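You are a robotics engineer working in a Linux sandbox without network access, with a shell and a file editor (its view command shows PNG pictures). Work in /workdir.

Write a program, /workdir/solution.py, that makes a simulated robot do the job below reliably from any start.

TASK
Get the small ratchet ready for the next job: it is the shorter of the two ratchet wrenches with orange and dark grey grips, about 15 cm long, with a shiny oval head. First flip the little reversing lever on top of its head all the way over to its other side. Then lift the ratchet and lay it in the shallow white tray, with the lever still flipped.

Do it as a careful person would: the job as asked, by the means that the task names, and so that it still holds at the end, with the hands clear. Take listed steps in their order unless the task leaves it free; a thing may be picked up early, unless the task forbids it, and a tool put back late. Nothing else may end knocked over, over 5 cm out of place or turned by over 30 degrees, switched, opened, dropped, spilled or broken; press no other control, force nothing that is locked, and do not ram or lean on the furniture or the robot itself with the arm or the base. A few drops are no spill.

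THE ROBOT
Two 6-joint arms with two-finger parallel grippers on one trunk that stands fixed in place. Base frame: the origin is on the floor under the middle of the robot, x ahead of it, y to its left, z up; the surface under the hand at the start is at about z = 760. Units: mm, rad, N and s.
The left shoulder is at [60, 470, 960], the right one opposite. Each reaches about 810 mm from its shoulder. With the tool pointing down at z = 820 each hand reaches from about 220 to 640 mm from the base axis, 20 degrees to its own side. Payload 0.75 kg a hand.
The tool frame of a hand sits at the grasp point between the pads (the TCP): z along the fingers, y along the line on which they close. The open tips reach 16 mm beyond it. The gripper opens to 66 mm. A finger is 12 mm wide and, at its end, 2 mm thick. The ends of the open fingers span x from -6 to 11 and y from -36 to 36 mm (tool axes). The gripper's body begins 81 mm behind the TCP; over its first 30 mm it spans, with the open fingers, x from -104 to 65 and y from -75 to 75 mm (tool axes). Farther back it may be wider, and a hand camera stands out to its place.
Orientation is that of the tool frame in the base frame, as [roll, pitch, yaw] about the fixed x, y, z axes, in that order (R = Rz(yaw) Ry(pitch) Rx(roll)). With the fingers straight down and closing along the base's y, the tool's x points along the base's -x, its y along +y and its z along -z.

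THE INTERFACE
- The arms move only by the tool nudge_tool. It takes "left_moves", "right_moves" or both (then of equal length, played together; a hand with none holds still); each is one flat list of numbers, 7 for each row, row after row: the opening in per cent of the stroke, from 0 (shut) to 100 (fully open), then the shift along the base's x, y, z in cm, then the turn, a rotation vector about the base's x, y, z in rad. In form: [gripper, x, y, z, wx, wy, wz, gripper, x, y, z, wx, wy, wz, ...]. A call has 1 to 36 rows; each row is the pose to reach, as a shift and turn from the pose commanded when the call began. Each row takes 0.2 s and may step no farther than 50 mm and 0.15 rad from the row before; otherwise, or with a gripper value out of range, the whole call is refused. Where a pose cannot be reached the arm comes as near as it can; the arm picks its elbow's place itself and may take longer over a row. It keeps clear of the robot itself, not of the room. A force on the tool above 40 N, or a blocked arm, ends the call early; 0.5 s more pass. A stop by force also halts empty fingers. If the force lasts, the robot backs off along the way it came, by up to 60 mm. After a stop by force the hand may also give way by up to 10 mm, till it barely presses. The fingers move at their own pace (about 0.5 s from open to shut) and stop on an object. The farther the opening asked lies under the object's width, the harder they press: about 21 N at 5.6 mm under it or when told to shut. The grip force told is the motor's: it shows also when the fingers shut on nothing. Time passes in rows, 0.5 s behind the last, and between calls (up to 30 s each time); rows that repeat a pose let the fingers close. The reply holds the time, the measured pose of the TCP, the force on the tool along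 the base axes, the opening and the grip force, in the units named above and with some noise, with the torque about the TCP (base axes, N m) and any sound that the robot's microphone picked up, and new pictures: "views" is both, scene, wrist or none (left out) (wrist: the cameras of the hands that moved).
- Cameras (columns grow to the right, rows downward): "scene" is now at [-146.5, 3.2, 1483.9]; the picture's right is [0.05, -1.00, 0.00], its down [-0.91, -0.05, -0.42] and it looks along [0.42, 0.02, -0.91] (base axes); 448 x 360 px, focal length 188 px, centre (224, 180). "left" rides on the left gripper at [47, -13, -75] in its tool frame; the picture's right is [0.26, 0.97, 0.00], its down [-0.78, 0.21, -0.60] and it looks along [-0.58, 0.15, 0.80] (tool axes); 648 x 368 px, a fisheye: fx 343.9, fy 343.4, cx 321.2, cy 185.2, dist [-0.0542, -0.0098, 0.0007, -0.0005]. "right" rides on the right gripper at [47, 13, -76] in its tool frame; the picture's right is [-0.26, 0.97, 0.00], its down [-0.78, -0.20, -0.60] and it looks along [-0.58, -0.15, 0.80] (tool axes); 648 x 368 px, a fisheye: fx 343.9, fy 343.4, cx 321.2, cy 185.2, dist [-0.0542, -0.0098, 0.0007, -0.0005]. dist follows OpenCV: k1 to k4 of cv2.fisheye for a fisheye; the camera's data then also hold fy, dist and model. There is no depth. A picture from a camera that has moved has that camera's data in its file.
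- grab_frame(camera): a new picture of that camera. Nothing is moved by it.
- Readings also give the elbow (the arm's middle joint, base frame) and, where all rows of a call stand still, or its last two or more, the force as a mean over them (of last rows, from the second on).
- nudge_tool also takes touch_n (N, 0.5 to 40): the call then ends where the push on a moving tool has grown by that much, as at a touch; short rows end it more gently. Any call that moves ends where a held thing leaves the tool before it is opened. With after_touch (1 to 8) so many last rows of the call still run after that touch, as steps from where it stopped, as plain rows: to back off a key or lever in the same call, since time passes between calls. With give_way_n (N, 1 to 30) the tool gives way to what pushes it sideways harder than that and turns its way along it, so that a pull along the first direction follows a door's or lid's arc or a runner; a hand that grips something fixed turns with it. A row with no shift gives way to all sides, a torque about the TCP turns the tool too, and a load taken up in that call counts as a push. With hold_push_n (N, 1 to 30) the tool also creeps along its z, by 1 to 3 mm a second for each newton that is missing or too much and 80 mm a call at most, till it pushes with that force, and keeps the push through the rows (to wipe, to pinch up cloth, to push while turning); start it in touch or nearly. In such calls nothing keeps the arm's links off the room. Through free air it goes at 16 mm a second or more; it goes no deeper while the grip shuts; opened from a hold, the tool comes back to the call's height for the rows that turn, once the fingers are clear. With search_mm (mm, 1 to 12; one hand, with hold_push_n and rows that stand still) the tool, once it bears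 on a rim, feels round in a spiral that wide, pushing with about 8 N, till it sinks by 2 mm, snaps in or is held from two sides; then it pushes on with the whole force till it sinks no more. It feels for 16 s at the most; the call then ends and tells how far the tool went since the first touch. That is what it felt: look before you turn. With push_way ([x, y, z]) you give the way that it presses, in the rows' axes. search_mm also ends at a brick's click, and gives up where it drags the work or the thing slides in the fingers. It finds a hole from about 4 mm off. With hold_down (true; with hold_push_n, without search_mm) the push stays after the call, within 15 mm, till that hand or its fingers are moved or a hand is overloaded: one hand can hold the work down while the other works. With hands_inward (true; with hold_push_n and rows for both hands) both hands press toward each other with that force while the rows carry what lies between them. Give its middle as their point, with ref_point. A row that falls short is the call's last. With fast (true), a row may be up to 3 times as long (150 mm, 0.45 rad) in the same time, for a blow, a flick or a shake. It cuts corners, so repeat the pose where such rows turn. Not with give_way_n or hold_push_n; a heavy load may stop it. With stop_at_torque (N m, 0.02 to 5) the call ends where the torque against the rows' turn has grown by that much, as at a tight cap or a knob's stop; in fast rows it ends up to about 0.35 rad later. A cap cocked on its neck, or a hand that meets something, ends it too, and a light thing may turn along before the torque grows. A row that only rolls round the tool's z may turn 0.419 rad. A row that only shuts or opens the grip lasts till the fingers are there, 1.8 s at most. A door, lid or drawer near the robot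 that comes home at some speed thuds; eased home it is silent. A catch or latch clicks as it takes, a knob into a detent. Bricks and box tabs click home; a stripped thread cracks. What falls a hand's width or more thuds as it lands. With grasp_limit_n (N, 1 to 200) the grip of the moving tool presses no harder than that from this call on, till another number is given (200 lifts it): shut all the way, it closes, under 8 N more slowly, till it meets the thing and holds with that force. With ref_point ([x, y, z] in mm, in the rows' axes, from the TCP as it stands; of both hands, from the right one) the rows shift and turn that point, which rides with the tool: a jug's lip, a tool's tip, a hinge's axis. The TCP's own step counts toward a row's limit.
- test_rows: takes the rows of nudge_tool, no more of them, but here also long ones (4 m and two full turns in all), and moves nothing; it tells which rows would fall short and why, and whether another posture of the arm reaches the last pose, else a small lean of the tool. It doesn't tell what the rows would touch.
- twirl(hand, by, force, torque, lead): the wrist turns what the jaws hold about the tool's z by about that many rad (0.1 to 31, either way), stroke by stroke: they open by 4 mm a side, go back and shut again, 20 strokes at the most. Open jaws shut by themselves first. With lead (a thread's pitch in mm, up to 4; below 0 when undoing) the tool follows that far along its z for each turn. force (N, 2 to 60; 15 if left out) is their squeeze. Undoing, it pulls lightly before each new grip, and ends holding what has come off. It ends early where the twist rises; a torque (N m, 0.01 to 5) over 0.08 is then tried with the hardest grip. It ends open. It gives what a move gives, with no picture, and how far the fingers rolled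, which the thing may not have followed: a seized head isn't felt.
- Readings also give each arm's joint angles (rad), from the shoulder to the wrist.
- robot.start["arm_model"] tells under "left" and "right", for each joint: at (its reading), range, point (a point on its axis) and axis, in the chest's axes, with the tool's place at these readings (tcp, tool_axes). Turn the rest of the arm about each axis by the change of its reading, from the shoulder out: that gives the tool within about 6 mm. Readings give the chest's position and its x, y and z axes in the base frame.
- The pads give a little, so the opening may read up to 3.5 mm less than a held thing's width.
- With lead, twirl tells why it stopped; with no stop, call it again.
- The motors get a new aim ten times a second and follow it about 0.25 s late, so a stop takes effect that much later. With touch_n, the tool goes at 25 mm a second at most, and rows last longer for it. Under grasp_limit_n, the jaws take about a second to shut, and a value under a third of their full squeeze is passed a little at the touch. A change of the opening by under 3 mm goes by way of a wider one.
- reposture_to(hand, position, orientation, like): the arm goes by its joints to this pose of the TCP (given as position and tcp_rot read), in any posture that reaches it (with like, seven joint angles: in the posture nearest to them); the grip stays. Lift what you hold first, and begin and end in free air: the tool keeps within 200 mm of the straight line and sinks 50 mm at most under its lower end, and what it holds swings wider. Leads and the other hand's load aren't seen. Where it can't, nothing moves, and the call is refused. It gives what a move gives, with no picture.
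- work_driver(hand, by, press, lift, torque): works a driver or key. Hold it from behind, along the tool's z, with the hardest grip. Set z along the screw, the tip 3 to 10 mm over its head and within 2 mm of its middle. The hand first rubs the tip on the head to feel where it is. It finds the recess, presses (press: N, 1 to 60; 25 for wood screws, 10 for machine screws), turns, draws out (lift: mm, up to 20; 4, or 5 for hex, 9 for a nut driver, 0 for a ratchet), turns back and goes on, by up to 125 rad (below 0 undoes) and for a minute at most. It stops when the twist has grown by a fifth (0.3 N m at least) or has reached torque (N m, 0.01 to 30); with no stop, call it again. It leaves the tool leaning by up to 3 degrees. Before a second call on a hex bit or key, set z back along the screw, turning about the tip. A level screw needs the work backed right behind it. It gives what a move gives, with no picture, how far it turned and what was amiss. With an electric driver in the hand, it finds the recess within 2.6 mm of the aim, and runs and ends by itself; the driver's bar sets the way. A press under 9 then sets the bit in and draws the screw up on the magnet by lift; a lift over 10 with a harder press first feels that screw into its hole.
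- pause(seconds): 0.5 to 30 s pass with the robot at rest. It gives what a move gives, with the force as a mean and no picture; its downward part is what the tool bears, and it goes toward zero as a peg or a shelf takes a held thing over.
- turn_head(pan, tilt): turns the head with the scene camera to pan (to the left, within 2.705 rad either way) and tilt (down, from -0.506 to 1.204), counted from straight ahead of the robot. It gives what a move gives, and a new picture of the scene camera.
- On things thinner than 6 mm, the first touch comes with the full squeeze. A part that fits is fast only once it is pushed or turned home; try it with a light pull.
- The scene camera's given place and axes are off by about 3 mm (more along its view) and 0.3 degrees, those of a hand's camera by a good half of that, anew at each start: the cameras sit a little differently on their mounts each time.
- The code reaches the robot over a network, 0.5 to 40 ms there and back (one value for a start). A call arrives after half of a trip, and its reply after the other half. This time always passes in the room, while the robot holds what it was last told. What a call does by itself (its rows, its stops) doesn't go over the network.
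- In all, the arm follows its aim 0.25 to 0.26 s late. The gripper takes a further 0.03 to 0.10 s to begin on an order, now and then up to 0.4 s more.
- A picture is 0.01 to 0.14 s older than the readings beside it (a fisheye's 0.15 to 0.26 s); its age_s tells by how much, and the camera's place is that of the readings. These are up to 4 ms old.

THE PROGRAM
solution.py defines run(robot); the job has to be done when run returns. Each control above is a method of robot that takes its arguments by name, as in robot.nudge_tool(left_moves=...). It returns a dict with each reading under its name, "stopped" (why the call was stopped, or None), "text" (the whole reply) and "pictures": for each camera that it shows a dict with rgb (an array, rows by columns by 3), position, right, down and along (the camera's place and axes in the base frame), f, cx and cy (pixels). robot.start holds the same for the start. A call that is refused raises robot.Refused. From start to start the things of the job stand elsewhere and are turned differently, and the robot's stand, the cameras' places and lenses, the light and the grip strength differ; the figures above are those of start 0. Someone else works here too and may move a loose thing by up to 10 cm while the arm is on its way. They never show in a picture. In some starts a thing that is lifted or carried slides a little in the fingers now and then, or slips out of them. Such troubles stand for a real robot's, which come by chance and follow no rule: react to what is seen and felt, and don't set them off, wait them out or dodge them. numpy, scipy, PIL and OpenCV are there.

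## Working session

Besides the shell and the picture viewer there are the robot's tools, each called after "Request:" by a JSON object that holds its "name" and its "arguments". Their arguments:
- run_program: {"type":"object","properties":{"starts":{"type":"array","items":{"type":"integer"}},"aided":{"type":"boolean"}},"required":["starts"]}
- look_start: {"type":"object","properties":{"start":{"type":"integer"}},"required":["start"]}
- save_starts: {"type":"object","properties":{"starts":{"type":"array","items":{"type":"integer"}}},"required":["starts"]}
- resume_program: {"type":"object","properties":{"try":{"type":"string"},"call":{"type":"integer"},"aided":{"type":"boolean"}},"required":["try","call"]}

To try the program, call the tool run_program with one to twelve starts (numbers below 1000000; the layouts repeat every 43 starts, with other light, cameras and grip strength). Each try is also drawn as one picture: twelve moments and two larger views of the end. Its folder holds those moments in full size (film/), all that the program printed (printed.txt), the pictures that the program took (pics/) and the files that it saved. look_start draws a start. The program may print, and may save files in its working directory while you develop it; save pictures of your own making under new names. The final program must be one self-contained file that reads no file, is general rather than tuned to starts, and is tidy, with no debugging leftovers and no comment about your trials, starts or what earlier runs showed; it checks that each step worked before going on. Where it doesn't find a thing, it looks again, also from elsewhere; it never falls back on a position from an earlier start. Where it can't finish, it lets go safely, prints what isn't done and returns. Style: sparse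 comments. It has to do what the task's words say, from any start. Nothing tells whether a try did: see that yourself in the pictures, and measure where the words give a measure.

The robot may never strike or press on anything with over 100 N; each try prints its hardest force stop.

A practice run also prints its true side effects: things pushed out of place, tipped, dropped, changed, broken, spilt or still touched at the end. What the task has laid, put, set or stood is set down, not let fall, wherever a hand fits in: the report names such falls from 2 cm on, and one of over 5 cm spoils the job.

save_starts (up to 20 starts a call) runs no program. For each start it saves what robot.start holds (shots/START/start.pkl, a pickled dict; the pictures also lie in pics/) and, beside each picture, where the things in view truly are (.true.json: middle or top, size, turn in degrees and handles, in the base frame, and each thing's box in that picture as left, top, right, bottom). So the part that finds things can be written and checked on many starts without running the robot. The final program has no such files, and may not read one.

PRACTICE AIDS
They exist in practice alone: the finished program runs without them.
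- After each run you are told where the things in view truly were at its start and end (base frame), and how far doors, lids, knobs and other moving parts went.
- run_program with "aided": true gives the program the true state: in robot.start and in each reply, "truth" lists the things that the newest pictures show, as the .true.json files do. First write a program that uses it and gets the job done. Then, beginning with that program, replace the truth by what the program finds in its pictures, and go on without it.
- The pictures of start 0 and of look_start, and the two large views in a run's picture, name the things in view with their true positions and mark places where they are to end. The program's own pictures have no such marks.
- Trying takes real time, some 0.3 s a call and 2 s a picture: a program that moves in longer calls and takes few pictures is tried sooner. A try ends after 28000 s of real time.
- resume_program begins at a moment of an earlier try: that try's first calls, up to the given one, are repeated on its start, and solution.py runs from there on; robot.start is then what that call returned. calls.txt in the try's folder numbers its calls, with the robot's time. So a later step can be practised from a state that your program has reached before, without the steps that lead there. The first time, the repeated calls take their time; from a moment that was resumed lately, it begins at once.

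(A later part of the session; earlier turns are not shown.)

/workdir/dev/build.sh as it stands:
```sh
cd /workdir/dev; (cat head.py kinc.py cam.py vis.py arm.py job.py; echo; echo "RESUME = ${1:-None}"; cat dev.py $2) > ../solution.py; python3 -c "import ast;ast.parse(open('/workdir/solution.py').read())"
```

Request:
{"name": "run_program", "arguments": {"starts": [1000,1001,1002,1003,1004,1005,1006,1007,1008,1009,1010,1011]}}

```text
start 1000: the program ran to its end; ended at 109 s after 77 calls; force stops 0; side effects: none; picture: runs/032_start1000/film.png
truly, at the start (base frame, mm): small ratchet middle [451.0, 146.0, 771.0], turned 174.0 degrees; spares tray top [311.0, -17.0, 763.0], turned -109.0 degrees; spares tray middle [311.0, -17.0, 771.0], turned -109.0 degrees; long spline bit middle [568.0, 228.0, 774.0], turned -102.0 degrees; long spline bit middle [583.0, 225.0, 774.0], turned -102.0 degrees; loose bolt middle [537.0, -287.0, 768.0], turned 68.0 degrees; long hex bit middle [598.0, 223.0, 774.0], turned -102.0 degrees; loose bolt middle [530.0, -313.0, 768.0], turned -21.0 degrees; long hex bit middle [614.0, 219.0, 774.0], turned -102.0 degrees; spinner handle middle [585.0, 406.0, 772.0], turned 100.0 degrees; loose bolt middle [586.0, -288.0, 768.0], turned -86.0 degrees; bolt tray middle [560.0, -330.0, 770.0], turned -88.0 degrees; long star bit middle [651.0, 211.0, 774.0], turned -102.0 degrees; bit case lid middle [632.0, 102.0, 772.0], turned to 180.0 degrees (shut 0.0, open 180.0); loose bolt middle [556.0, -351.0, 768.0], turned 111.0 degrees; big ratchet middle [663.0, 306.0, 778.0], turned 177.0 degrees
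truly, at the end (base frame, mm): small ratchet reverse lever middle [303.0, -72.0, 778.0], turned to 25.0 degrees (shut -25.0, open 25.0); small ratchet middle [309.0, -28.0, 775.0], turned 71.0 degrees; spares tray top [306.0, -14.0, 763.0], turned -110.0 degrees; loose bolt middle [530.0, -313.0, 768.0], turned -21.0 degrees; loose bolt middle [533.0, -379.0, 768.0], turned -33.0 degrees; loose bolt middle [537.0, -287.0, 768.0], turned 68.0 degrees; loose bolt middle [556.0, -351.0, 768.0], turned 111.0 degrees; loose bolt middle [562.0, -323.0, 768.0], turned 13.0 degrees; bolt tray middle [560.0, -330.0, 770.0], turned -88.0 degrees; small ratchet release button middle [297.0, -86.0, 779.0], slid to -0.0 (shut 0.0, open 3.0); spinner handle middle [585.0, 406.0, 772.0], turned 100.0 degrees; small ratchet drive middle [281.0, -81.0, 776.0], turned to -0.0 degrees (shut 0.0, open 360.0); loose bolt middle [584.0, -341.0, 768.0], turned -37.0 degrees; loose bolt middle [584.0, -381.0, 768.0], turned 115.0 degrees; loose bolt middle [586.0, -288.0, 768.0], turned -86.0 degrees; star bit socket middle [269.0, -77.0, 773.0], turned 71.0 degrees
truly, parts that move: bit case lid turns from 0 (shut) to 180 (open) degrees: 180 at the start, 180 to 180 on the way, 180 at the end; bit case catch turns from 0 (shut) to 25 (open) degrees: -0 at the start, -0 to -0 on the way, -0 at the end; small ratchet drive turns from 0 (shut) to 360 (open) degrees: 0 at the start, 0 to 0 on the way, -0 at the end; small ratchet reverse lever turns from -25 (shut) to 25 (open) degrees: -25 at the start, -25 to 25 on the way, 25 at the end; small ratchet release button slides from 0 (shut) to 3 (open) mm: -0 at the start, -0 to -0 on the way, -0 at the end; test pump slides from 0 (shut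) to 55 (open) mm: -0 at the start, -0 to -0 on the way, -0 at the end

start 1001: the program ran to its end; ended at 106 s after 87 calls; force stops 0; side effects: none; picture: runs/032_start1001/film.png
truly, at the start (base frame, mm): small ratchet middle [346.0, 12.0, 771.0], turned -91.0 degrees; spares tray top [337.0, -182.0, 763.0], turned 39.0 degrees; spares tray middle [337.0, -182.0, 771.0], turned 39.0 degrees; star bit socket middle [358.0, 71.0, 791.0], turned -91.0 degrees; small ratchet drive middle [352.0, 71.0, 779.0], turned to 0.0 degrees (shut 0.0, open 360.0); bit case catch middle [606.0, -105.0, 785.0], turned to -0.0 degrees (shut 0.0, open 25.0); long spline bit middle [568.0, 78.0, 774.0], turned -102.0 degrees; spinner handle middle [585.0, 256.0, 772.0], turned 100.0 degrees; long spline bit middle [583.0, 75.0, 774.0], turned -102.0 degrees; long hex bit middle [598.0, 73.0, 774.0], turned -102.0 degrees; long hex bit middle [614.0, 69.0, 774.0], turned -102.0 degrees; bit case lid middle [632.0, -48.0, 772.0], turned to 180.0 degrees (shut 0.0, open 180.0); bolt tray middle [560.0, -480.0, 770.0], turned -88.0 degrees; big ratchet middle [663.0, 156.0, 778.0], turned 177.0 degrees; worn sealing ring middle [592.0, 322.0, 769.0], turned -90.0 degrees; long star bit middle [651.0, 61.0, 774.0], turned -102.0 degrees
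truly, at the end (base frame, mm): small ratchet reverse lever middle [359.0, -148.0, 769.0], turned to 24.8 degrees (shut -25.0, open 25.0); small ratchet middle [329.0, -179.0, 775.0], turned -140.0 degrees; spares tray top [339.0, -186.0, 763.0], turned 39.0 degrees; spares tray middle [339.0, -186.0, 771.0], turned 39.0 degrees; star bit socket middle [383.0, -152.0, 794.0], turned -140.0 degrees; small ratchet drive middle [377.0, -145.0, 783.0], turned to -0.0 degrees (shut 0.0, open 360.0); small ratchet release button middle [371.0, -138.0, 770.0], slid to -0.0 (shut 0.0, open 3.0); loose bolt middle [537.0, -437.0, 768.0], turned 68.0 degrees; loose bolt middle [530.0, -463.0, 768.0], turned -21.0 degrees; spinner handle middle [585.0, 256.0, 772.0], turned 100.0 degrees; reducer cover middle [596.0, 321.0, 766.0], turned -90.0 degrees; loose bolt middle [562.0, -473.0, 768.0], turned 13.0 degrees; reducer body middle [597.0, 412.0, 783.0], turned -90.0 degrees; loose bolt middle [586.0, -438.0, 768.0], turned -86.0 degrees; bolt tray middle [560.0, -480.0, 770.0], turned -88.0 degrees; loose bolt middle [556.0, -501.0, 768.0], turned 111.0 degrees
truly, parts that move: small ratchet drive turns from 0 (shut) to 360 (open) degrees: 0 at the start, 0 to 0 on the way, -0 at the end; bit case catch turns from 0 (shut) to 25 (open) degrees: -0 at the start, -0 to -0 on the way, -0 at the end; bit case lid turns from 0 (shut) to 180 (open) degrees: 180 at the start, 180 to 180 on the way, 180 at the end; test pump slides from 0 (shut) to 55 (open) mm: -0 at the start, -0 to -0 on the way, -0 at the end; small ratchet reverse lever turns from -25 (shut) to 25 (open) degrees: -25 at the start, -25 to 25 on the way, 24.8 at the end; small ratchet release button slides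 from 0 (shut) to 3 (open) mm: -0 at the start, -0 to -0 on the way, -0 at the end

start 1002: the program ran to its end; ended at 393 s after 260 calls; force stops 0; side effects: none; picture: runs/032_start1002/film.png
truly, at the start (base frame, mm): small ratchet middle [254.0, 95.0, 771.0], turned 96.0 degrees; spares tray top [338.0, -159.0, 763.0], turned -176.0 degrees; star bit socket middle [249.0, 35.0, 791.0], turned 96.0 degrees; small ratchet drive middle [255.0, 36.0, 779.0], turned to 0.0 degrees (shut 0.0, open 360.0); spares tray middle [338.0, -159.0, 771.0], turned -176.0 degrees; spinner handle middle [585.0, 206.0, 772.0], turned 100.0 degrees; long spline bit middle [568.0, 28.0, 774.0], turned -102.0 degrees; long spline bit middle [583.0, 25.0, 774.0], turned -102.0 degrees; long hex bit middle [598.0, 23.0, 774.0], turned -102.0 degrees; long hex bit middle [614.0, 19.0, 774.0], turned -102.0 degrees; worn sealing ring middle [592.0, 272.0, 769.0], turned -90.0 degrees; big ratchet middle [663.0, 106.0, 778.0], turned 177.0 degrees; reducer cover middle [596.0, 271.0, 766.0], turned -90.0 degrees; long star bit middle [651.0, 11.0, 774.0], turned -102.0 degrees; bit case middle [656.0, 16.0, 770.0], turned -102.0 degrees; long star bit middle [668.0, 8.0, 774.0], turned -102.0 degrees
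truly, at the end (base frame, mm): small ratchet reverse lever middle [385.0, -145.0, 778.0], turned to 25.0 degrees (shut -25.0, open 25.0); small ratchet middle [341.0, -152.0, 775.0], turned 178.0 degrees; spares tray top [338.0, -163.0, 763.0], turned -176.0 degrees; star bit socket middle [399.0, -177.0, 773.0], turned 178.0 degrees; spares tray middle [338.0, -163.0, 771.0], turned -176.0 degrees; small ratchet release button middle [400.0, -147.0, 779.0], slid to -0.0 (shut 0.0, open 3.0); loose bolt middle [537.0, -487.0, 768.0], turned 68.0 degrees; spinner handle middle [585.0, 206.0, 772.0], turned 100.0 degrees; loose bolt middle [530.0, -513.0, 768.0], turned -21.0 degrees; reducer body middle [597.0, 362.0, 783.0], turned -90.0 degrees; worn sealing ring middle [592.0, 272.0, 769.0], turned -90.0 degrees; reducer cover middle [596.0, 271.0, 766.0], turned -90.0 degrees; loose bolt middle [586.0, -488.0, 768.0], turned -86.0 degrees; loose bolt middle [562.0, -523.0, 768.0], turned 13.0 degrees; bolt tray middle [560.0, -530.0, 770.0], turned -88.0 degrees; bit case catch middle [606.0, -155.0, 785.0], turned to -0.0 degrees (shut 0.0, open 25.0)
truly, parts that move: small ratchet drive turns from 0 (shut) to 360 (open) degrees: 0 at the start, 0 to 0 on the way, 0 at the end; bit case catch turns from 0 (shut) to 25 (open) degrees: -0 at the start, -0 to -0 on the way, -0 at the end; test pump slides from 0 (shut) to 55 (open) mm: -0 at the start, -0 to -0 on the way, -0 at the end; bit case lid turns from 0 (shut) to 180 (open) degrees: 180 at the start, 180 to 180 on the way, 180 at the end; small ratchet reverse lever turns from -25 (shut) to 25 (open) degrees: -25 at the start, -25 to 25 on the way, 25 at the end; small ratchet release button slides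 from 0 (shut) to 3 (open) mm: -0 at the start, -0 to -0 on the way, -0 at the end; pressure screw turns from 0 (shut) to 720 (open) degrees: 0 at the start, 0 to 0 on the way, 0 at the end
Trouble: the lever is not in sight
Trouble: the lever is not in sight
Trouble: the lever is not in sight
Trouble: the ratchet is not where it was put

start 1003: the program ran to its end; ended at 133 s after 98 calls; force stops 0; side effects: none; picture: runs/032_start1003/film.png
truly, at the start (base frame, mm): small ratchet middle [393.0, 33.0, 771.0], turned 147.0 degrees; spares tray top [444.0, -135.0, 763.0], turned -88.0 degrees; spares tray middle [444.0, -135.0, 771.0], turned -88.0 degrees; star bit socket middle [436.0, -8.0, 791.0], turned 147.0 degrees; long spline bit middle [568.0, 128.0, 774.0], turned -102.0 degrees; long spline bit middle [583.0, 125.0, 774.0], turned -102.0 degrees; long hex bit middle [598.0, 123.0, 774.0], turned -102.0 degrees; spinner handle middle [585.0, 306.0, 772.0], turned 100.0 degrees; long hex bit middle [614.0, 119.0, 774.0], turned -102.0 degrees; loose bolt middle [586.0, -388.0, 768.0], turned -86.0 degrees; bolt tray middle [560.0, -430.0, 770.0], turned -88.0 degrees; bit case lid middle [632.0, 2.0, 772.0], turned to 180.0 degrees (shut 0.0, open 180.0); long star bit middle [651.0, 111.0, 774.0], turned -102.0 degrees; big ratchet middle [663.0, 206.0, 778.0], turned 177.0 degrees; bit case middle [657.0, 116.0, 770.0], turned -102.0 degrees; long star bit middle [668.0, 108.0, 774.0], turned -102.0 degrees
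truly, at the end (base frame, mm): small ratchet reverse lever middle [435.0, -85.0, 769.0], turned to 25.0 degrees (shut -25.0, open 25.0); small ratchet middle [438.0, -129.0, 775.0], turned -93.0 degrees; spares tray top [449.0, -134.0, 763.0], turned -88.0 degrees; loose bolt middle [537.0, -387.0, 768.0], turned 68.0 degrees; loose bolt middle [530.0, -413.0, 768.0], turned -21.0 degrees; spinner handle middle [585.0, 306.0, 772.0], turned 100.0 degrees; spares tray middle [449.0, -134.0, 771.0], turned -88.0 degrees; loose bolt middle [562.0, -423.0, 768.0], turned 13.0 degrees; loose bolt middle [556.0, -451.0, 768.0], turned 111.0 degrees; loose bolt middle [533.0, -479.0, 768.0], turned -33.0 degrees; bolt tray middle [560.0, -430.0, 770.0], turned -88.0 degrees; loose bolt middle [586.0, -388.0, 768.0], turned -86.0 degrees; star bit socket middle [455.0, -70.0, 794.0], turned -93.0 degrees; worn sealing ring middle [592.0, 372.0, 769.0], turned -90.0 degrees; reducer cover middle [596.0, 371.0, 766.0], turned -90.0 degrees; small ratchet release button middle [436.0, -69.0, 770.0], slid to -0.0 (shut 0.0, open 3.0)
truly, parts that move: bit case lid turns from 0 (shut) to 180 (open) degrees: 180 at the start, 180 to 180 on the way, 180 at the end; test pump slides from 0 (shut) to 55 (open) mm: -0 at the start, -0 to -0 on the way, -0 at the end; bit case catch turns from 0 (shut) to 25 (open) degrees: -0 at the start, -0 to -0 on the way, -0 at the end; small ratchet drive turns from 0 (shut) to 360 (open) degrees: 0 at the start, 0 to 0 on the way, -0 at the end; small ratchet reverse lever turns from -25 (shut) to 25 (open) degrees: -25 at the start, -25 to 25 on the way, 25 at the end; small ratchet release button slides from 0 (shut) to 3 (open) mm: -0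 at the start, -0 to -0 on the way, -0 at the end

start 1004: the program ran to its end; ended at 122 s after 100 calls; force stops 0; side effects: none; picture: runs/032_start1004/film.png
truly, at the start (base frame, mm): small ratchet middle [408.0, 120.0, 771.0], turned 24.0 degrees; spares tray top [412.0, -55.0, 763.0], turned -139.0 degrees; spares tray middle [412.0, -55.0, 771.0], turned -139.0 degrees; star bit socket middle [349.0, 105.0, 791.0], turned 24.0 degrees; small ratchet drive middle [352.0, 100.0, 779.0], turned to 0.0 degrees (shut 0.0, open 360.0); loose bolt middle [537.0, -337.0, 768.0], turned 68.0 degrees; loose bolt middle [530.0, -363.0, 768.0], turned -21.0 degrees; bit case lid middle [632.0, 52.0, 772.0], turned to 180.0 degrees (shut 0.0, open 180.0); loose bolt middle [562.0, -373.0, 768.0], turned 13.0 degrees; long spline bit middle [568.0, 178.0, 774.0], turned -102.0 degrees; bolt tray middle [560.0, -380.0, 770.0], turned -88.0 degrees; long spline bit middle [583.0, 175.0, 774.0], turned -102.0 degrees; spinner handle middle [585.0, 356.0, 772.0], turned 100.0 degrees; loose bolt middle [556.0, -401.0, 768.0], turned 111.0 degrees; long hex bit middle [598.0, 173.0, 774.0], turned -102.0 degrees; loose bolt middle [584.0, -391.0, 768.0], turned -37.0 degrees
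truly, at the end (base frame, mm): small ratchet middle [421.0, -56.0, 775.0], turned 41.0 degrees; spares tray top [410.0, -52.0, 763.0], turned -139.0 degrees; loose bolt middle [530.0, -363.0, 768.0], turned -21.0 degrees; loose bolt middle [537.0, -337.0, 768.0], turned 68.0 degrees; spinner handle middle [585.0, 356.0, 772.0], turned 100.0 degrees; loose bolt middle [533.0, -429.0, 768.0], turned -33.0 degrees; star bit socket middle [367.0, -83.0, 793.0], turned 41.0 degrees; loose bolt middle [556.0, -401.0, 768.0], turned 111.0 degrees; small ratchet drive middle [373.0, -90.0, 783.0], turned to -0.0 degrees (shut 0.0, open 360.0); loose bolt middle [562.0, -373.0, 768.0], turned 13.0 degrees; bolt tray middle [560.0, -380.0, 770.0], turned -88.0 degrees; loose bolt middle [586.0, -338.0, 768.0], turned -86.0 degrees; loose bolt middle [584.0, -391.0, 768.0], turned -37.0 degrees; loose bolt middle [584.0, -431.0, 768.0], turned 115.0 degrees; reducer cover middle [596.0, 421.0, 766.0], turned -90.0 degrees; long spline bit middle [568.0, 178.0, 774.0], turned -102.0 degrees
truly, parts that move: small ratchet drive turns from 0 (shut) to 360 (open) degrees: 0 at the start, 0 to 0 on the way, -0 at the end; bit case lid turns from 0 (shut) to 180 (open) degrees: 180 at the start, 180 to 180 on the way, 180 at the end; test pump slides from 0 (shut) to 55 (open) mm: -0 at the start, -0 to -0 on the way, -0 at the end; small ratchet reverse lever turns from -25 (shut) to 25 (open) degrees: -25 at the start, -25 to 25 on the way, 25 at the end; bit case catch turns from 0 (shut) to 25 (open) degrees: -0 at the start, -0 to -0 on the way, -0 at the end; small ratchet release button slides from 0 (shut) to 3 (open) mm: -0 at the start, -0 to -0 on the way, -0 at the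 end

start 1005: the program ran to its end; ended at 144 s after 111 calls; force stops 0; side effects: none; picture: runs/032_start1005/film.png
truly, at the start (base frame, mm): small ratchet middle [346.0, 118.0, 771.0], turned 68.0 degrees; spares tray top [455.0, -133.0, 763.0], turned 108.0 degrees; spares tray middle [455.0, -133.0, 771.0], turned 108.0 degrees; star bit socket middle [314.0, 67.0, 791.0], turned 68.0 degrees; small ratchet drive middle [320.0, 65.0, 779.0], turned to 0.0 degrees (shut 0.0, open 360.0); long spline bit middle [568.0, 129.0, 774.0], turned -102.0 degrees; long spline bit middle [583.0, 125.0, 774.0], turned -102.0 degrees; bit case lid middle [632.0, 2.0, 772.0], turned to 180.0 degrees (shut 0.0, open 180.0); long hex bit middle [598.0, 123.0, 774.0], turned -102.0 degrees; spinner handle middle [585.0, 306.0, 772.0], turned 100.0 degrees; long hex bit middle [614.0, 119.0, 774.0], turned -102.0 degrees; bolt tray middle [560.0, -430.0, 770.0], turned -88.0 degrees; pressure screw middle [742.0, -210.0, 792.0], turned to 0.0 degrees (shut 0.0, open 720.0); long star bit middle [651.0, 111.0, 774.0], turned -102.0 degrees; big ratchet middle [663.0, 206.0, 778.0], turned 177.0 degrees; bit case middle [656.0, 116.0, 770.0], turned -102.0 degrees
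truly, at the end (base frame, mm): small ratchet reverse lever middle [481.0, -170.0, 770.0], turned to 25.0 degrees (shut -25.0, open 25.0); small ratchet middle [463.0, -130.0, 775.0], turned 107.0 degrees; spares tray top [450.0, -135.0, 763.0], turned 108.0 degrees; star bit socket middle [465.0, -191.0, 793.0], turned 107.0 degrees; loose bolt middle [531.0, -412.0, 768.0], turned -21.0 degrees; loose bolt middle [537.0, -387.0, 768.0], turned 68.0 degrees; small ratchet release button middle [485.0, -185.0, 772.0], slid to -0.0 (shut 0.0, open 3.0); spinner handle middle [585.0, 306.0, 772.0], turned 100.0 degrees; spares tray middle [450.0, -135.0, 771.0], turned 108.0 degrees; loose bolt middle [562.0, -423.0, 768.0], turned 13.0 degrees; loose bolt middle [533.0, -479.0, 768.0], turned -33.0 degrees; loose bolt middle [556.0, -451.0, 768.0], turned 111.0 degrees; bolt tray middle [560.0, -430.0, 770.0], turned -88.0 degrees; loose bolt middle [586.0, -388.0, 768.0], turned -86.0 degrees; reducer cover middle [596.0, 371.0, 766.0], turned -90.0 degrees; loose bolt middle [584.0, -481.0, 768.0], turned 115.0 degrees
truly, parts that move: small ratchet drive turns from 0 (shut) to 360 (open) degrees: 0 at the start, 0 to 0 on the way, -0 at the end; bit case lid turns from 0 (shut) to 180 (open) degrees: 180 at the start, 180 to 180 on the way, 180 at the end; pressure screw turns from 0 (shut) to 720 (open) degrees: 0 at the start, 0 to 0 on the way, 0 at the end; test pump slides from 0 (shut) to 55 (open) mm: -0 at the start, -0 to -0 on the way, -0 at the end; bit case catch turns from 0 (shut) to 25 (open) degrees: -0 at the start, -0 to -0 on the way, -0 at the end; small ratchet reverse lever turns from -25 (shut) to 25 (open) degrees: -25 at the start, -25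 to 25 on the way, 25 at the end; small ratchet release button slides from 0 (shut) to 3 (open) mm: -0 at the start, -0 to -0 on the way, -0 at the end

start 1006: the program ran to its end; ended at 136 s after 100 calls; force stops 0; side effects: none; picture: runs/032_start1006/film.png
truly, at the start (base frame, mm): small ratchet middle [384.0, 146.0, 771.0], turned 60.0 degrees; spares tray top [467.0, -101.0, 763.0], turned -2.0 degrees; spares tray middle [467.0, -101.0, 771.0], turned -2.0 degrees; star bit socket middle [345.0, 100.0, 791.0], turned 60.0 degrees; loose bolt middle [587.0, -237.0, 768.0], turned 68.0 degrees; loose bolt middle [580.0, -263.0, 768.0], turned -21.0 degrees; long spline bit middle [618.0, 278.0, 774.0], turned -102.0 degrees; long spline bit middle [633.0, 275.0, 774.0], turned -102.0 degrees; bolt tray middle [610.0, -280.0, 770.0], turned -88.0 degrees; long hex bit middle [648.0, 273.0, 774.0], turned -102.0 degrees; long hex bit middle [664.0, 269.0, 774.0], turned -102.0 degrees; spinner handle middle [635.0, 456.0, 772.0], turned 100.0 degrees
truly, at the end (base frame, mm): small ratchet reverse lever middle [516.0, -95.0, 769.0], turned to 25.0 degrees (shut -25.0, open 25.0); small ratchet middle [473.0, -98.0, 775.0], turned 178.0 degrees; spares tray top [466.0, -104.0, 763.0], turned -2.0 degrees; loose bolt middle [583.0, -329.0, 768.0], turned -33.0 degrees; loose bolt middle [580.0, -263.0, 768.0], turned -21.0 degrees; spares tray middle [466.0, -104.0, 771.0], turned -2.0 degrees; loose bolt middle [606.0, -302.0, 768.0], turned 111.0 degrees; loose bolt middle [587.0, -237.0, 768.0], turned 68.0 degrees; star bit socket middle [531.0, -114.0, 794.0], turned 178.0 degrees; bolt tray middle [610.0, -280.0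, 770.0], turned -88.0 degrees; loose bolt middle [612.0, -273.0, 768.0], turned 13.0 degrees; long spline bit middle [618.0, 278.0, 774.0], turned -102.0 degrees; spinner handle middle [635.0, 456.0, 772.0], turned 100.0 degrees; loose bolt middle [634.0, -291.0, 768.0], turned -37.0 degrees; small ratchet release button middle [532.0, -96.0, 770.0], slid to -0.0 (shut 0.0, open 3.0); long spline bit middle [633.0, 275.0, 774.0], turned -102.0 degrees
truly, parts that move: small ratchet drive turns from 0 (shut) to 360 (open) degrees: 0 at the start, 0 to 0 on the way, -0 at the end; bit case catch turns from 0 (shut) to 25 (open) degrees: -0 at the start, -0 to -0 on the way, -0 at the end; bit case lid turns from 0 (shut) to 180 (open) degrees: 180 at the start, 180 to 180 on the way, 180 at the end; small ratchet reverse lever turns from -25 (shut) to 25 (open) degrees: -25 at the start, -25 to 25 on the way, 25 at the end; small ratchet release button slides from 0 (shut) to 3 (open) mm: -0 at the start, -0 to -0 on the way, -0 at the end; pressure screw turns from 0 (shut) to 720 (open) degrees: 0 at the start, 0 to 0 on the way, 0 at the end; test pump slides from 0 (shut) to 55 (open) mm: -0 at the start, -0 to -0 on the way, -0 at the end; filter plug turns from 0 (shut) to 720 (open) degrees: 0 at the start, 0 to 0 on the way, 0 at the end

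start 1007: the program ran to its end; ended at 147 s after 105 calls; force stops 0; side effects: none; picture: runs/032_start1007/film.png
truly, at the start (base frame, mm): small ratchet middle [345.0, 89.0, 771.0], turned -12.0 degrees; spares tray top [502.0, -213.0, 763.0], turned -148.0 degrees; star bit socket middle [289.0, 112.0, 791.0], turned -12.0 degrees; small ratchet drive middle [288.0, 105.0, 779.0], turned to 0.0 degrees (shut 0.0, open 360.0); spares tray middle [502.0, -213.0, 771.0], turned -148.0 degrees; long spline bit middle [618.0, 128.0, 774.0], turned -102.0 degrees; long spline bit middle [633.0, 125.0, 774.0], turned -102.0 degrees; spinner handle middle [635.0, 306.0, 772.0], turned 100.0 degrees; long hex bit middle [648.0, 123.0, 774.0], turned -102.0 degrees; long hex bit middle [664.0, 119.0, 774.0], turned -102.0 degrees; bit case catch middle [656.0, -55.0, 785.0], turned to -0.0 degrees (shut 0.0, open 25.0)
truly, at the end (base frame, mm): small ratchet reverse lever middle [534.0, -187.0, 770.0], turned to 25.0 degrees (shut -25.0, open 25.0); small ratchet middle [497.0, -210.0, 775.0], turned -155.0 degrees; spares tray top [505.0, -217.0, 763.0], turned -148.0 degrees; spares tray middle [505.0, -217.0, 771.0], turned -148.0 degrees; star bit socket middle [557.0, -199.0, 793.0], turned -155.0 degrees; small ratchet release button middle [548.0, -180.0, 772.0], slid to -0.0 (shut 0.0, open 3.0); loose bolt middle [580.0, -413.0, 768.0], turned -21.0 degrees; loose bolt middle [587.0, -387.0, 768.0], turned 68.0 degrees; spinner handle middle [635.0, 306.0, 772.0], turned 100.0 degrees; loose bolt middle [583.0, -479.0, 768.0], turned -33.0 degrees; bolt tray middle [610.0, -430.0, 770.0], turned -88.0 degrees; reducer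 cover middle [646.0, 371.0, 766.0], turned -90.0 degrees; reducer body middle [647.0, 462.0, 783.0], turned -90.0 degrees; long spline bit middle [618.0, 128.0, 774.0], turned -102.0 degrees; long spline bit middle [633.0, 125.0, 774.0], turned -102.0 degrees
truly, parts that move: small ratchet drive turns from 0 (shut) to 360 (open) degrees: 0 at the start, 0 to 0 on the way, 0 at the end; bit case catch turns from 0 (shut) to 25 (open) degrees: -0 at the start, -0 to -0 on the way, -0 at the end; small ratchet reverse lever turns from -25 (shut) to 25 (open) degrees: -25 at the start, -25 to 25 on the way, 25 at the end; bit case lid turns from 0 (shut) to 180 (open) degrees: 180 at the start, 180 to 180 on the way, 180 at the end; small ratchet release button slides from 0 (shut) to 3 (open) mm: -0 at the start, -0 to -0 on the way, -0 at the end; test pump slides from 0 (shut) to 55 (open) mm: -0 at the start, -0 to -0 on the way, -0 at the end

start 1008: the program ran to its end; ended at 128 s after 96 calls; force stops 0; side effects: none; picture: runs/032_start1008/film.png
truly, at the start (base frame, mm): small ratchet middle [367.0, 158.0, 771.0], turned -92.0 degrees; spares tray top [479.0, -171.0, 763.0], turned 152.0 degrees; star bit socket middle [379.0, 216.0, 791.0], turned -92.0 degrees; small ratchet drive middle [373.0, 217.0, 779.0], turned to 0.0 degrees (shut 0.0, open 360.0); long spline bit middle [668.0, 228.0, 774.0], turned -102.0 degrees; long spline bit middle [683.0, 225.0, 774.0], turned -102.0 degrees; spinner handle middle [685.0, 406.0, 772.0], turned 100.0 degrees; long hex bit middle [698.0, 223.0, 774.0], turned -102.0 degrees; long hex bit middle [714.0, 219.0, 774.0], turned -102.0 degrees; spares tray middle [479.0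, -171.0, 771.0], turned 152.0 degrees; big ratchet middle [763.0, 306.0, 778.0], turned 177.0 degrees; long star bit middle [751.0, 211.0, 774.0], turned -102.0 degrees; bit case middle [757.0, 216.0, 770.0], turned -102.0 degrees; bit case lid middle [732.0, 102.0, 772.0], turned to 180.0 degrees (shut 0.0, open 180.0); worn sealing ring middle [692.0, 472.0, 769.0], turned -90.0 degrees; bit case catch middle [706.0, 45.0, 785.0], turned to -0.0 degrees (shut 0.0, open 25.0)
truly, at the end (base frame, mm): small ratchet reverse lever middle [529.0, -179.0, 769.0], turned to 25.0 degrees (shut -25.0, open 25.0); small ratchet middle [489.0, -161.0, 775.0], turned 149.0 degrees; spares tray top [476.0, -176.0, 763.0], turned 151.0 degrees; star bit socket middle [533.0, -203.0, 794.0], turned 149.0 degrees; spares tray middle [476.0, -176.0, 771.0], turned 151.0 degrees; small ratchet release button middle [542.0, -187.0, 770.0], slid to -0.0 (shut 0.0, open 3.0); loose bolt middle [630.0, -313.0, 768.0], turned -21.0 degrees; loose bolt middle [633.0, -379.0, 768.0], turned -33.0 degrees; loose bolt middle [637.0, -287.0, 768.0], turned 68.0 degrees; loose bolt middle [656.0, -352.0, 768.0], turned 111.0 degrees; bolt tray middle [660.0, -330.0, 770.0], turned -88.0 degrees; loose bolt middle [662.0, -323.0, 768.0], turned 13.0 degrees; spinner handle middle [685.0, 406.0, 772.0], turned 100.0 degrees; loose bolt middle [684.0, -381.0, 768.0], turned 115.0 degrees; loose bolt middle [684.0, -341.0, 768.0], turned -37.0 degrees; long spline bit middle [668.0, 228.0, 774.0], turned -102.0 degrees
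truly, parts that move: small ratchet drive turns from 0 (shut) to 360 (open) degrees: 0 at the start, 0 to 0 on the way, -0 at the end; bit case lid turns from 0 (shut) to 180 (open) degrees: 180 at the start, 180 to 180 on the way, 180 at the end; bit case catch turns from 0 (shut) to 25 (open) degrees: -0 at the start, -0 to -0 on the way, -0 at the end; small ratchet reverse lever turns from -25 (shut) to 25 (open) degrees: -25 at the start, -25 to 25 on the way, 25 at the end; small ratchet release button slides from 0 (shut) to 3 (open) mm: -0 at the start, -0 to -0 on the way, -0 at the end; test pump slides from 0 (shut) to 55 (open) mm: -0 at the start, -0 to -0 on the way, -0 at the end

start 1009: the program ran to its end; ended at 132 s after 98 calls; force stops 0; side effects: none; picture: runs/032_start1009/film.png
truly, at the start (base frame, mm): small ratchet middle [319.0, 146.0, 771.0], turned -98.0 degrees; spares tray top [391.0, -142.0, 763.0], turned 52.0 degrees; star bit socket middle [338.0, 204.0, 791.0], turned -98.0 degrees; small ratchet drive middle [332.0, 205.0, 779.0], turned to 0.0 degrees (shut 0.0, open 360.0); spinner handle middle [635.0, 356.0, 772.0], turned 100.0 degrees; worn sealing ring middle [642.0, 422.0, 769.0], turned -90.0 degrees; reducer cover middle [646.0, 421.0, 766.0], turned -90.0 degrees; spares tray middle [391.0, -142.0, 771.0], turned 52.0 degrees; big ratchet middle [713.0, 256.0, 778.0], turned 177.0 degrees; long hex bit middle [664.0, 169.0, 774.0], turned -102.0 degrees; small socket middle [717.0, 369.0, 766.0], turned 100.0 degrees; reducer body middle [647.0, 512.0, 783.0], turned -90.0 degrees; long star bit middle [701.0, 161.0, 774.0], turned -102.0 degrees; sheet of squared paper middle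 [702.0, 466.0, 760.0], its own corners [[599.0, 631.0, 760.0], [599.0, 301.0, 760.0], [805.0, 301.0, 760.0], [805.0, 631.0, 760.0]], 100% lying open; bit case middle [707.0, 166.0, 770.0], turned -102.0 degrees; long star bit middle [718.0, 158.0, 774.0], turned -102.0 degrees
truly, at the end (base frame, mm): small ratchet reverse lever middle [406.0, -98.0, 769.0], turned to 25.0 degrees (shut -25.0, open 25.0); small ratchet middle [382.0, -134.0, 775.0], turned -129.0 degrees; spares tray top [396.0, -143.0, 763.0], turned 52.0 degrees; spares tray middle [396.0, -143.0, 771.0], turned 52.0 degrees; star bit socket middle [430.0, -97.0, 794.0], turned -129.0 degrees; small ratchet drive middle [424.0, -92.0, 783.0], turned to -0.0 degrees (shut 0.0, open 360.0); loose bolt middle [580.0, -363.0, 768.0], turned -21.0 degrees; loose bolt middle [587.0, -337.0, 768.0], turned 68.0 degrees; small ratchet release button middle [416.0, -85.0, 770.0], slid to -0.0 (shut 0.0, open 3.0); loose bolt middle [606.0, -402.0, 768.0], turned 111.0 degrees; spinner handle middle [635.0, 356.0, 772.0], turned 100.0 degrees; bolt tray middle [610.0, -380.0, 770.0], turned -88.0 degrees; loose bolt middle [636.0, -338.0, 768.0], turned -86.0 degrees; reducer cover middle [646.0, 421.0, 766.0], turned -90.0 degrees; reducer body middle [647.0, 512.0, 783.0], turned -90.0 degrees
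truly, parts that move: small ratchet drive turns from 0 (shut) to 360 (open) degrees: 0 at the start, 0 to 0 on the way, -0 at the end; bit case catch turns from 0 (shut) to 25 (open) degrees: -0 at the start, -0 to -0 on the way, -0 at the end; bit case lid turns from 0 (shut) to 180 (open) degrees: 180 at the start, 180 to 180 on the way, 180 at the end; small ratchet reverse lever turns from -25 (shut) to 25 (open) degrees: -25 at the start, -25 to 25 on the way, 25 at the end; small ratchet release button slides from 0 (shut) to 3 (open) mm: -0 at the start, -0 to -0 on the way, -0 at the end; test pump slides from 0 (shut) to 55 (open) mm: -0 at the start, -0 to -0 on the way, -0 at the end; vent valve turns from 0 (shut) to 90 (open) degrees: 0 at the start, 0 to 0 on the way, 0 at the end

start 1010: the program ran to its end; ended at 145 s after 109 calls; force stops 0; side effects: none; picture: runs/032_start1010/film.png
truly, at the start (base frame, mm): small ratchet middle [382.0, 86.0, 771.0], turned 30.0 degrees; spares tray top [535.0, -190.0, 763.0], turned -17.0 degrees; star bit socket middle [325.0, 66.0, 791.0], turned 30.0 degrees; small ratchet drive middle [328.0, 60.0, 779.0], turned to 0.0 degrees (shut 0.0, open 360.0); spares tray middle [535.0, -190.0, 771.0], turned -17.0 degrees; long spline bit middle [668.0, 129.0, 774.0], turned -102.0 degrees; long spline bit middle [683.0, 125.0, 774.0], turned -102.0 degrees; spinner handle middle [685.0, 306.0, 772.0], turned 100.0 degrees; long hex bit middle [698.0, 123.0, 774.0], turned -102.0 degrees
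truly, at the end (base frame, mm): small ratchet reverse lever middle [574.0, -209.0, 769.0], turned to 25.0 degrees (shut -25.0, open 25.0); small ratchet middle [532.0, -195.0, 775.0], turned 155.0 degrees; spares tray top [534.0, -191.0, 763.0], turned -17.0 degrees; star bit socket middle [580.0, -232.0, 794.0], turned 155.0 degrees; spares tray middle [534.0, -191.0, 771.0], turned -17.0 degrees; small ratchet release button middle [588.0, -216.0, 770.0], slid to -0.0 (shut 0.0, open 3.0); loose bolt middle [631.0, -412.0, 768.0], turned -21.0 degrees; spinner handle middle [685.0, 306.0, 772.0], turned 100.0 degrees; loose bolt middle [633.0, -479.0, 768.0], turned -33.0 degrees; loose bolt middle [656.0, -451.0, 768.0], turned 111.0 degrees; loose bolt middle [662.0, -423.0, 768.0], turned 13.0 degrees; bolt tray middle [660.0, -430.0, 770.0], turned -88.0 degrees; worn sealing ring middle [692.0, 372.0, 769.0], turned -90.0 degrees; loose bolt middle [684.0, -441.0, 768.0], turned -37.0 degrees; reducer cover middle [696.0, 371.0, 766.0], turned -90.0 degrees
truly, parts that move: small ratchet drive turns from 0 (shut) to 360 (open) degrees: 0 at the start, 0 to 0 on the way, -0 at the end; bit case catch turns from 0 (shut) to 25 (open) degrees: -0 at the start, -0 to -0 on the way, -0 at the end; bit case lid turns from 0 (shut) to 180 (open) degrees: 180 at the start, 180 to 180 on the way, 180 at the end; small ratchet reverse lever turns from -25 (shut) to 25 (open) degrees: -25 at the start, -25 to 25 on the way, 25 at the end; small ratchet release button slides from 0 (shut) to 3 (open) mm: -0 at the start, -0 to -0 on the way, -0 at the end; test pump slides from 0 (shut) to 55 (open) mm: -0 at the start, -0 to -0 on the way, -0 at the end; vent valve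 turns from 0 (shut) to 90 (open) degrees: 0 at the start, 0 to 0 on the way, 0 at the end

start 1011: the program ran to its end; ended at 134 s after 98 calls; force stops 0; side effects: none; picture: runs/032_start1011/film.png
truly, at the start (base frame, mm): small ratchet middle [491.0, 37.0, 771.0], turned -147.0 degrees; spares tray top [304.0, -115.0, 763.0], turned 86.0 degrees; star bit socket middle [547.0, 60.0, 791.0], turned -147.0 degrees; spares tray middle [304.0, -115.0, 771.0], turned 86.0 degrees; loose bolt middle [587.0, -337.0, 768.0], turned 68.0 degrees; long spline bit middle [618.0, 178.0, 774.0], turned -102.0 degrees; loose bolt middle [580.0, -363.0, 768.0], turned -21.0 degrees; long spline bit middle [633.0, 175.0, 774.0], turned -102.0 degrees; loose bolt middle [612.0, -373.0, 768.0], turned 13.0 degrees; loose bolt middle [636.0, -338.0, 768.0], turned -86.0 degrees; long hex bit middle [648.0, 173.0, 774.0], turned -102.0 degrees; bolt tray middle [610.0, -380.0, 770.0], turned -88.0 degrees; loose bolt middle [606.0, -402.0, 768.0], turned 111.0 degrees; long hex bit middle [664.0, 169.0, 774.0], turned -102.0 degrees; spinner handle middle [635.0, 356.0, 772.0], turned 100.0 degrees; loose bolt middle [634.0, -391.0, 768.0], turned -37.0 degrees
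truly, at the end (base frame, mm): small ratchet reverse lever middle [303.0, -73.0, 770.0], turned to 25.0 degrees (shut -25.0, open 25.0); small ratchet middle [303.0, -117.0, 775.0], turned -97.0 degrees; spares tray top [304.0, -115.0, 763.0], turned 86.0 degrees; spares tray middle [304.0, -115.0, 771.0], turned 86.0 degrees; star bit socket middle [326.0, -60.0, 793.0], turned -97.0 degrees; loose bolt middle [580.0, -363.0, 768.0], turned -21.0 degrees; loose bolt middle [587.0, -337.0, 768.0], turned 68.0 degrees; small ratchet drive middle [316.0, -59.0, 783.0], turned to -0.0 degrees (shut 0.0, open 360.0); loose bolt middle [583.0, -429.0, 768.0], turned -33.0 degrees; small ratchet release button middle [305.0, -57.0, 772.0], slid to -0.0 (shut 0.0, open 3.0); spinner handle middle [635.0, 356.0, 772.0], turned 100.0 degrees; bolt tray middle [610.0, -380.0, 770.0], turned -88.0 degrees; loose bolt middle [636.0, -338.0, 768.0], turned -86.0 degrees; long spline bit middle [618.0, 178.0, 774.0], turned -102.0 degrees; reducer cover middle [646.0, 421.0, 766.0], turned -90.0 degrees; long spline bit middle [633.0, 175.0, 774.0], turned -102.0 degrees
truly, parts that move: test pump slides from 0 (shut) to 55 (open) mm: -0 at the start, -0 to -0 on the way, -0 at the end; bit case lid turns from 0 (shut) to 180 (open) degrees: 180 at the start, 180 to 180 on the way, 180 at the end; bit case catch turns from 0 (shut) to 25 (open) degrees: -0 at the start, -0 to -0 on the way, -0 at the end; small ratchet drive turns from 0 (shut) to 360 (open) degrees: 0 at the start, 0 to 0 on the way, -0 at the end; small ratchet reverse lever turns from -25 (shut) to 25 (open) degrees: -25 at the start, -25 to 25 on the way, 25 at the end; small ratchet release button slides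 from 0 (shut) to 3 (open) mm: -0 at the start, -0 to -0 on the way, -0 at the end
```

```bash
cd /workdir/runs/032_start1002; ls pics | grep png | tr '\n' ' '; echo; cut -c1-60 calls.txt | sed -n 1,12p; cat /workdir/dev/mont.py
```

```text
000_left.png 000_right.png 000_scene.png 005_left.png 007_left.png 009_right.png 011_right.png 012_scene.png 014_left.png 017_left.png 020_left.png 027_left.png 040_right.png 043_right.png 046_right.png 055_right.png 061_right.png 066_left.png 075_scene.png 078_right.png 083_left.png 086_left.png 089_left.png 092_left.png 098_left.png 104_left.png 107_left.png 112_left.png 118_left.png 122_left.png 129_scene.png 131_right.png 141_scene.png 143_right.png 145_right.png 149_right.png 155_right.png 160_right.png 165_left.png 167_left.png 170_left.png 174_left.png 179_left.png 182_left.png 185_left.png 192_scene.png 196_right.png 201_left.png 209_scene.png 221_right.png 225_scene.png 227_right.png 229_right.png 232_right.png 243_right.png 247_right.png 251_left.png 253_left.png 255_left.png 257_left.png 262_left.png 267_left.png 271_left.png 275_left.png 279_scene.png 281_right.png 290_scene.png 292_right.png 
1 2.4 s nudge_tool
2 4.9 s nudge_tool
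3 6.1 s nudge_tool
4 6.1 s grab_frame
5 7.3 s nudge_tool
6 7.3 s grab_frame
7 8.9 s nudge_tool
8 8.9 s grab_frame
9 10.1 s nudge_tool
10 10.1 s grab_frame
11 11.7 s turn_head
12 14.8 s nudge_tool
import sys, cv2, numpy as np
def mont(files, out, cols=3, scale=1.0):
    ims=[cv2.imread(f) if isinstance(f,str) else f for f in files]
    H=max(i.shape[0] for i in ims); W=max(i.shape[1] for i in ims)
    o=[]
    for f,i in zip(files,ims):
        c=np.zeros((H,W,3),np.uint8); c[:i.shape[0],:i.shape[1]]=i
        if scale!=1: c=cv2.resize(c,None,fx=scale,fy=scale,interpolation=cv2.INTER_CUBIC if scale>1 else cv2.INTER_AREA)
        if isinstance(f,str): cv2.putText(c,'/'.join(f.split('/')[-3::2]),(4,14),0,0.45,(0,255,255),1)
        o.append(c)
    while len(o)%cols: o.append(np.zeros_like(o[0]))
    cv2.imwrite(out,np.vstack([np.hstack(o[i:i+cols]) for i in range(0,len(o),cols)]))
if __name__=='__main__':
    mont(sys.argv[3:],'/workdir/tmp/m.png',int(sys.argv[1]),float(sys.argv[2]))
```

View /workdir/runs/032_start1002/film.png

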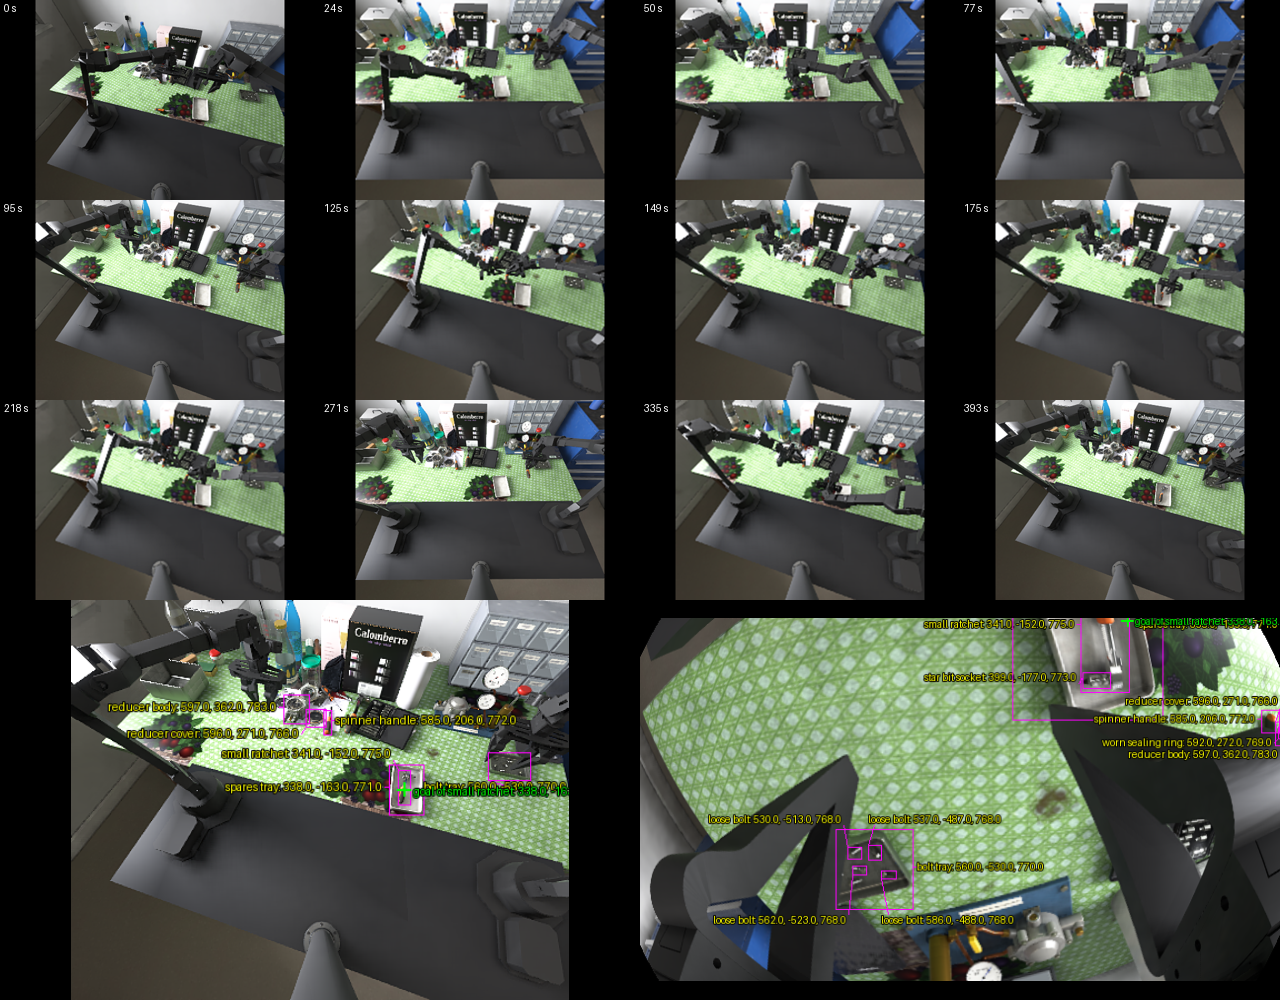

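```bash
cd /workdir/runs/032_start1002/pics; python3 /workdir/dev/mont.py 3 0.75 066_left.png 083_left.png 104_left.png 107_left.png 112_left.png 118_left.png 122_left.png 179_left.png 185_left.png 201_left.png 221_right.png 267_left.png
```

```text
(no output)
```

View /workdir/tmp/m.png

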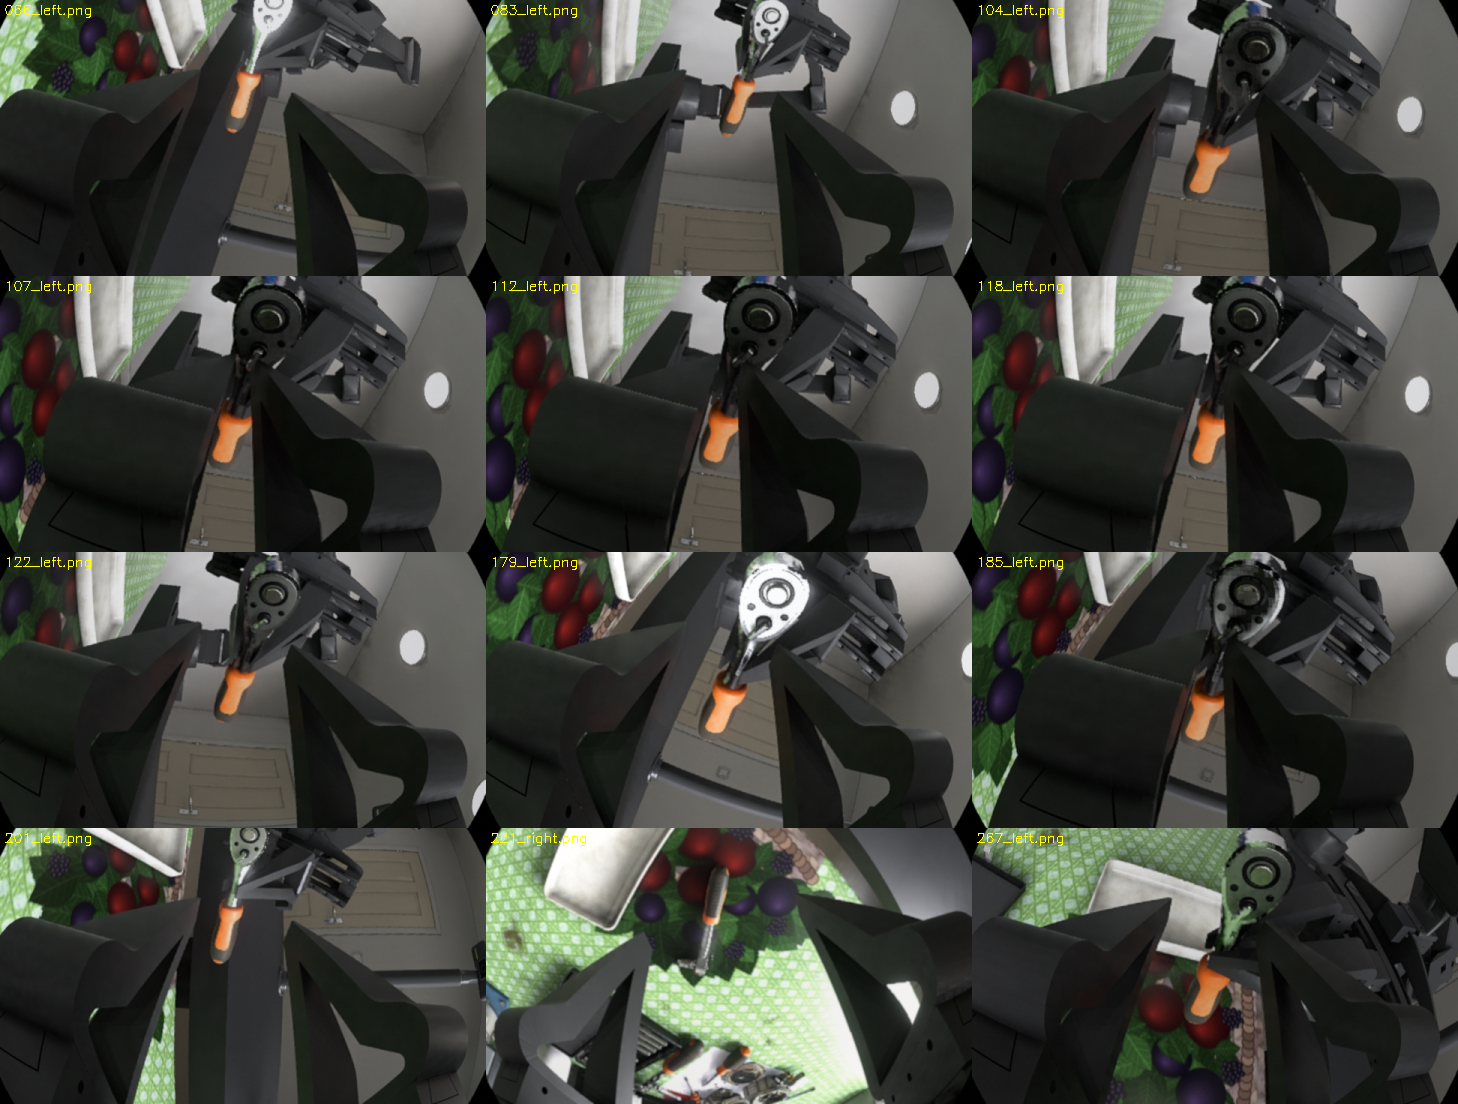

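```bash
cd /workdir/dev; cp ../solution.py /workdir/dev/old/solution_032.py; sh build.sh
```

```text
(no output)
```

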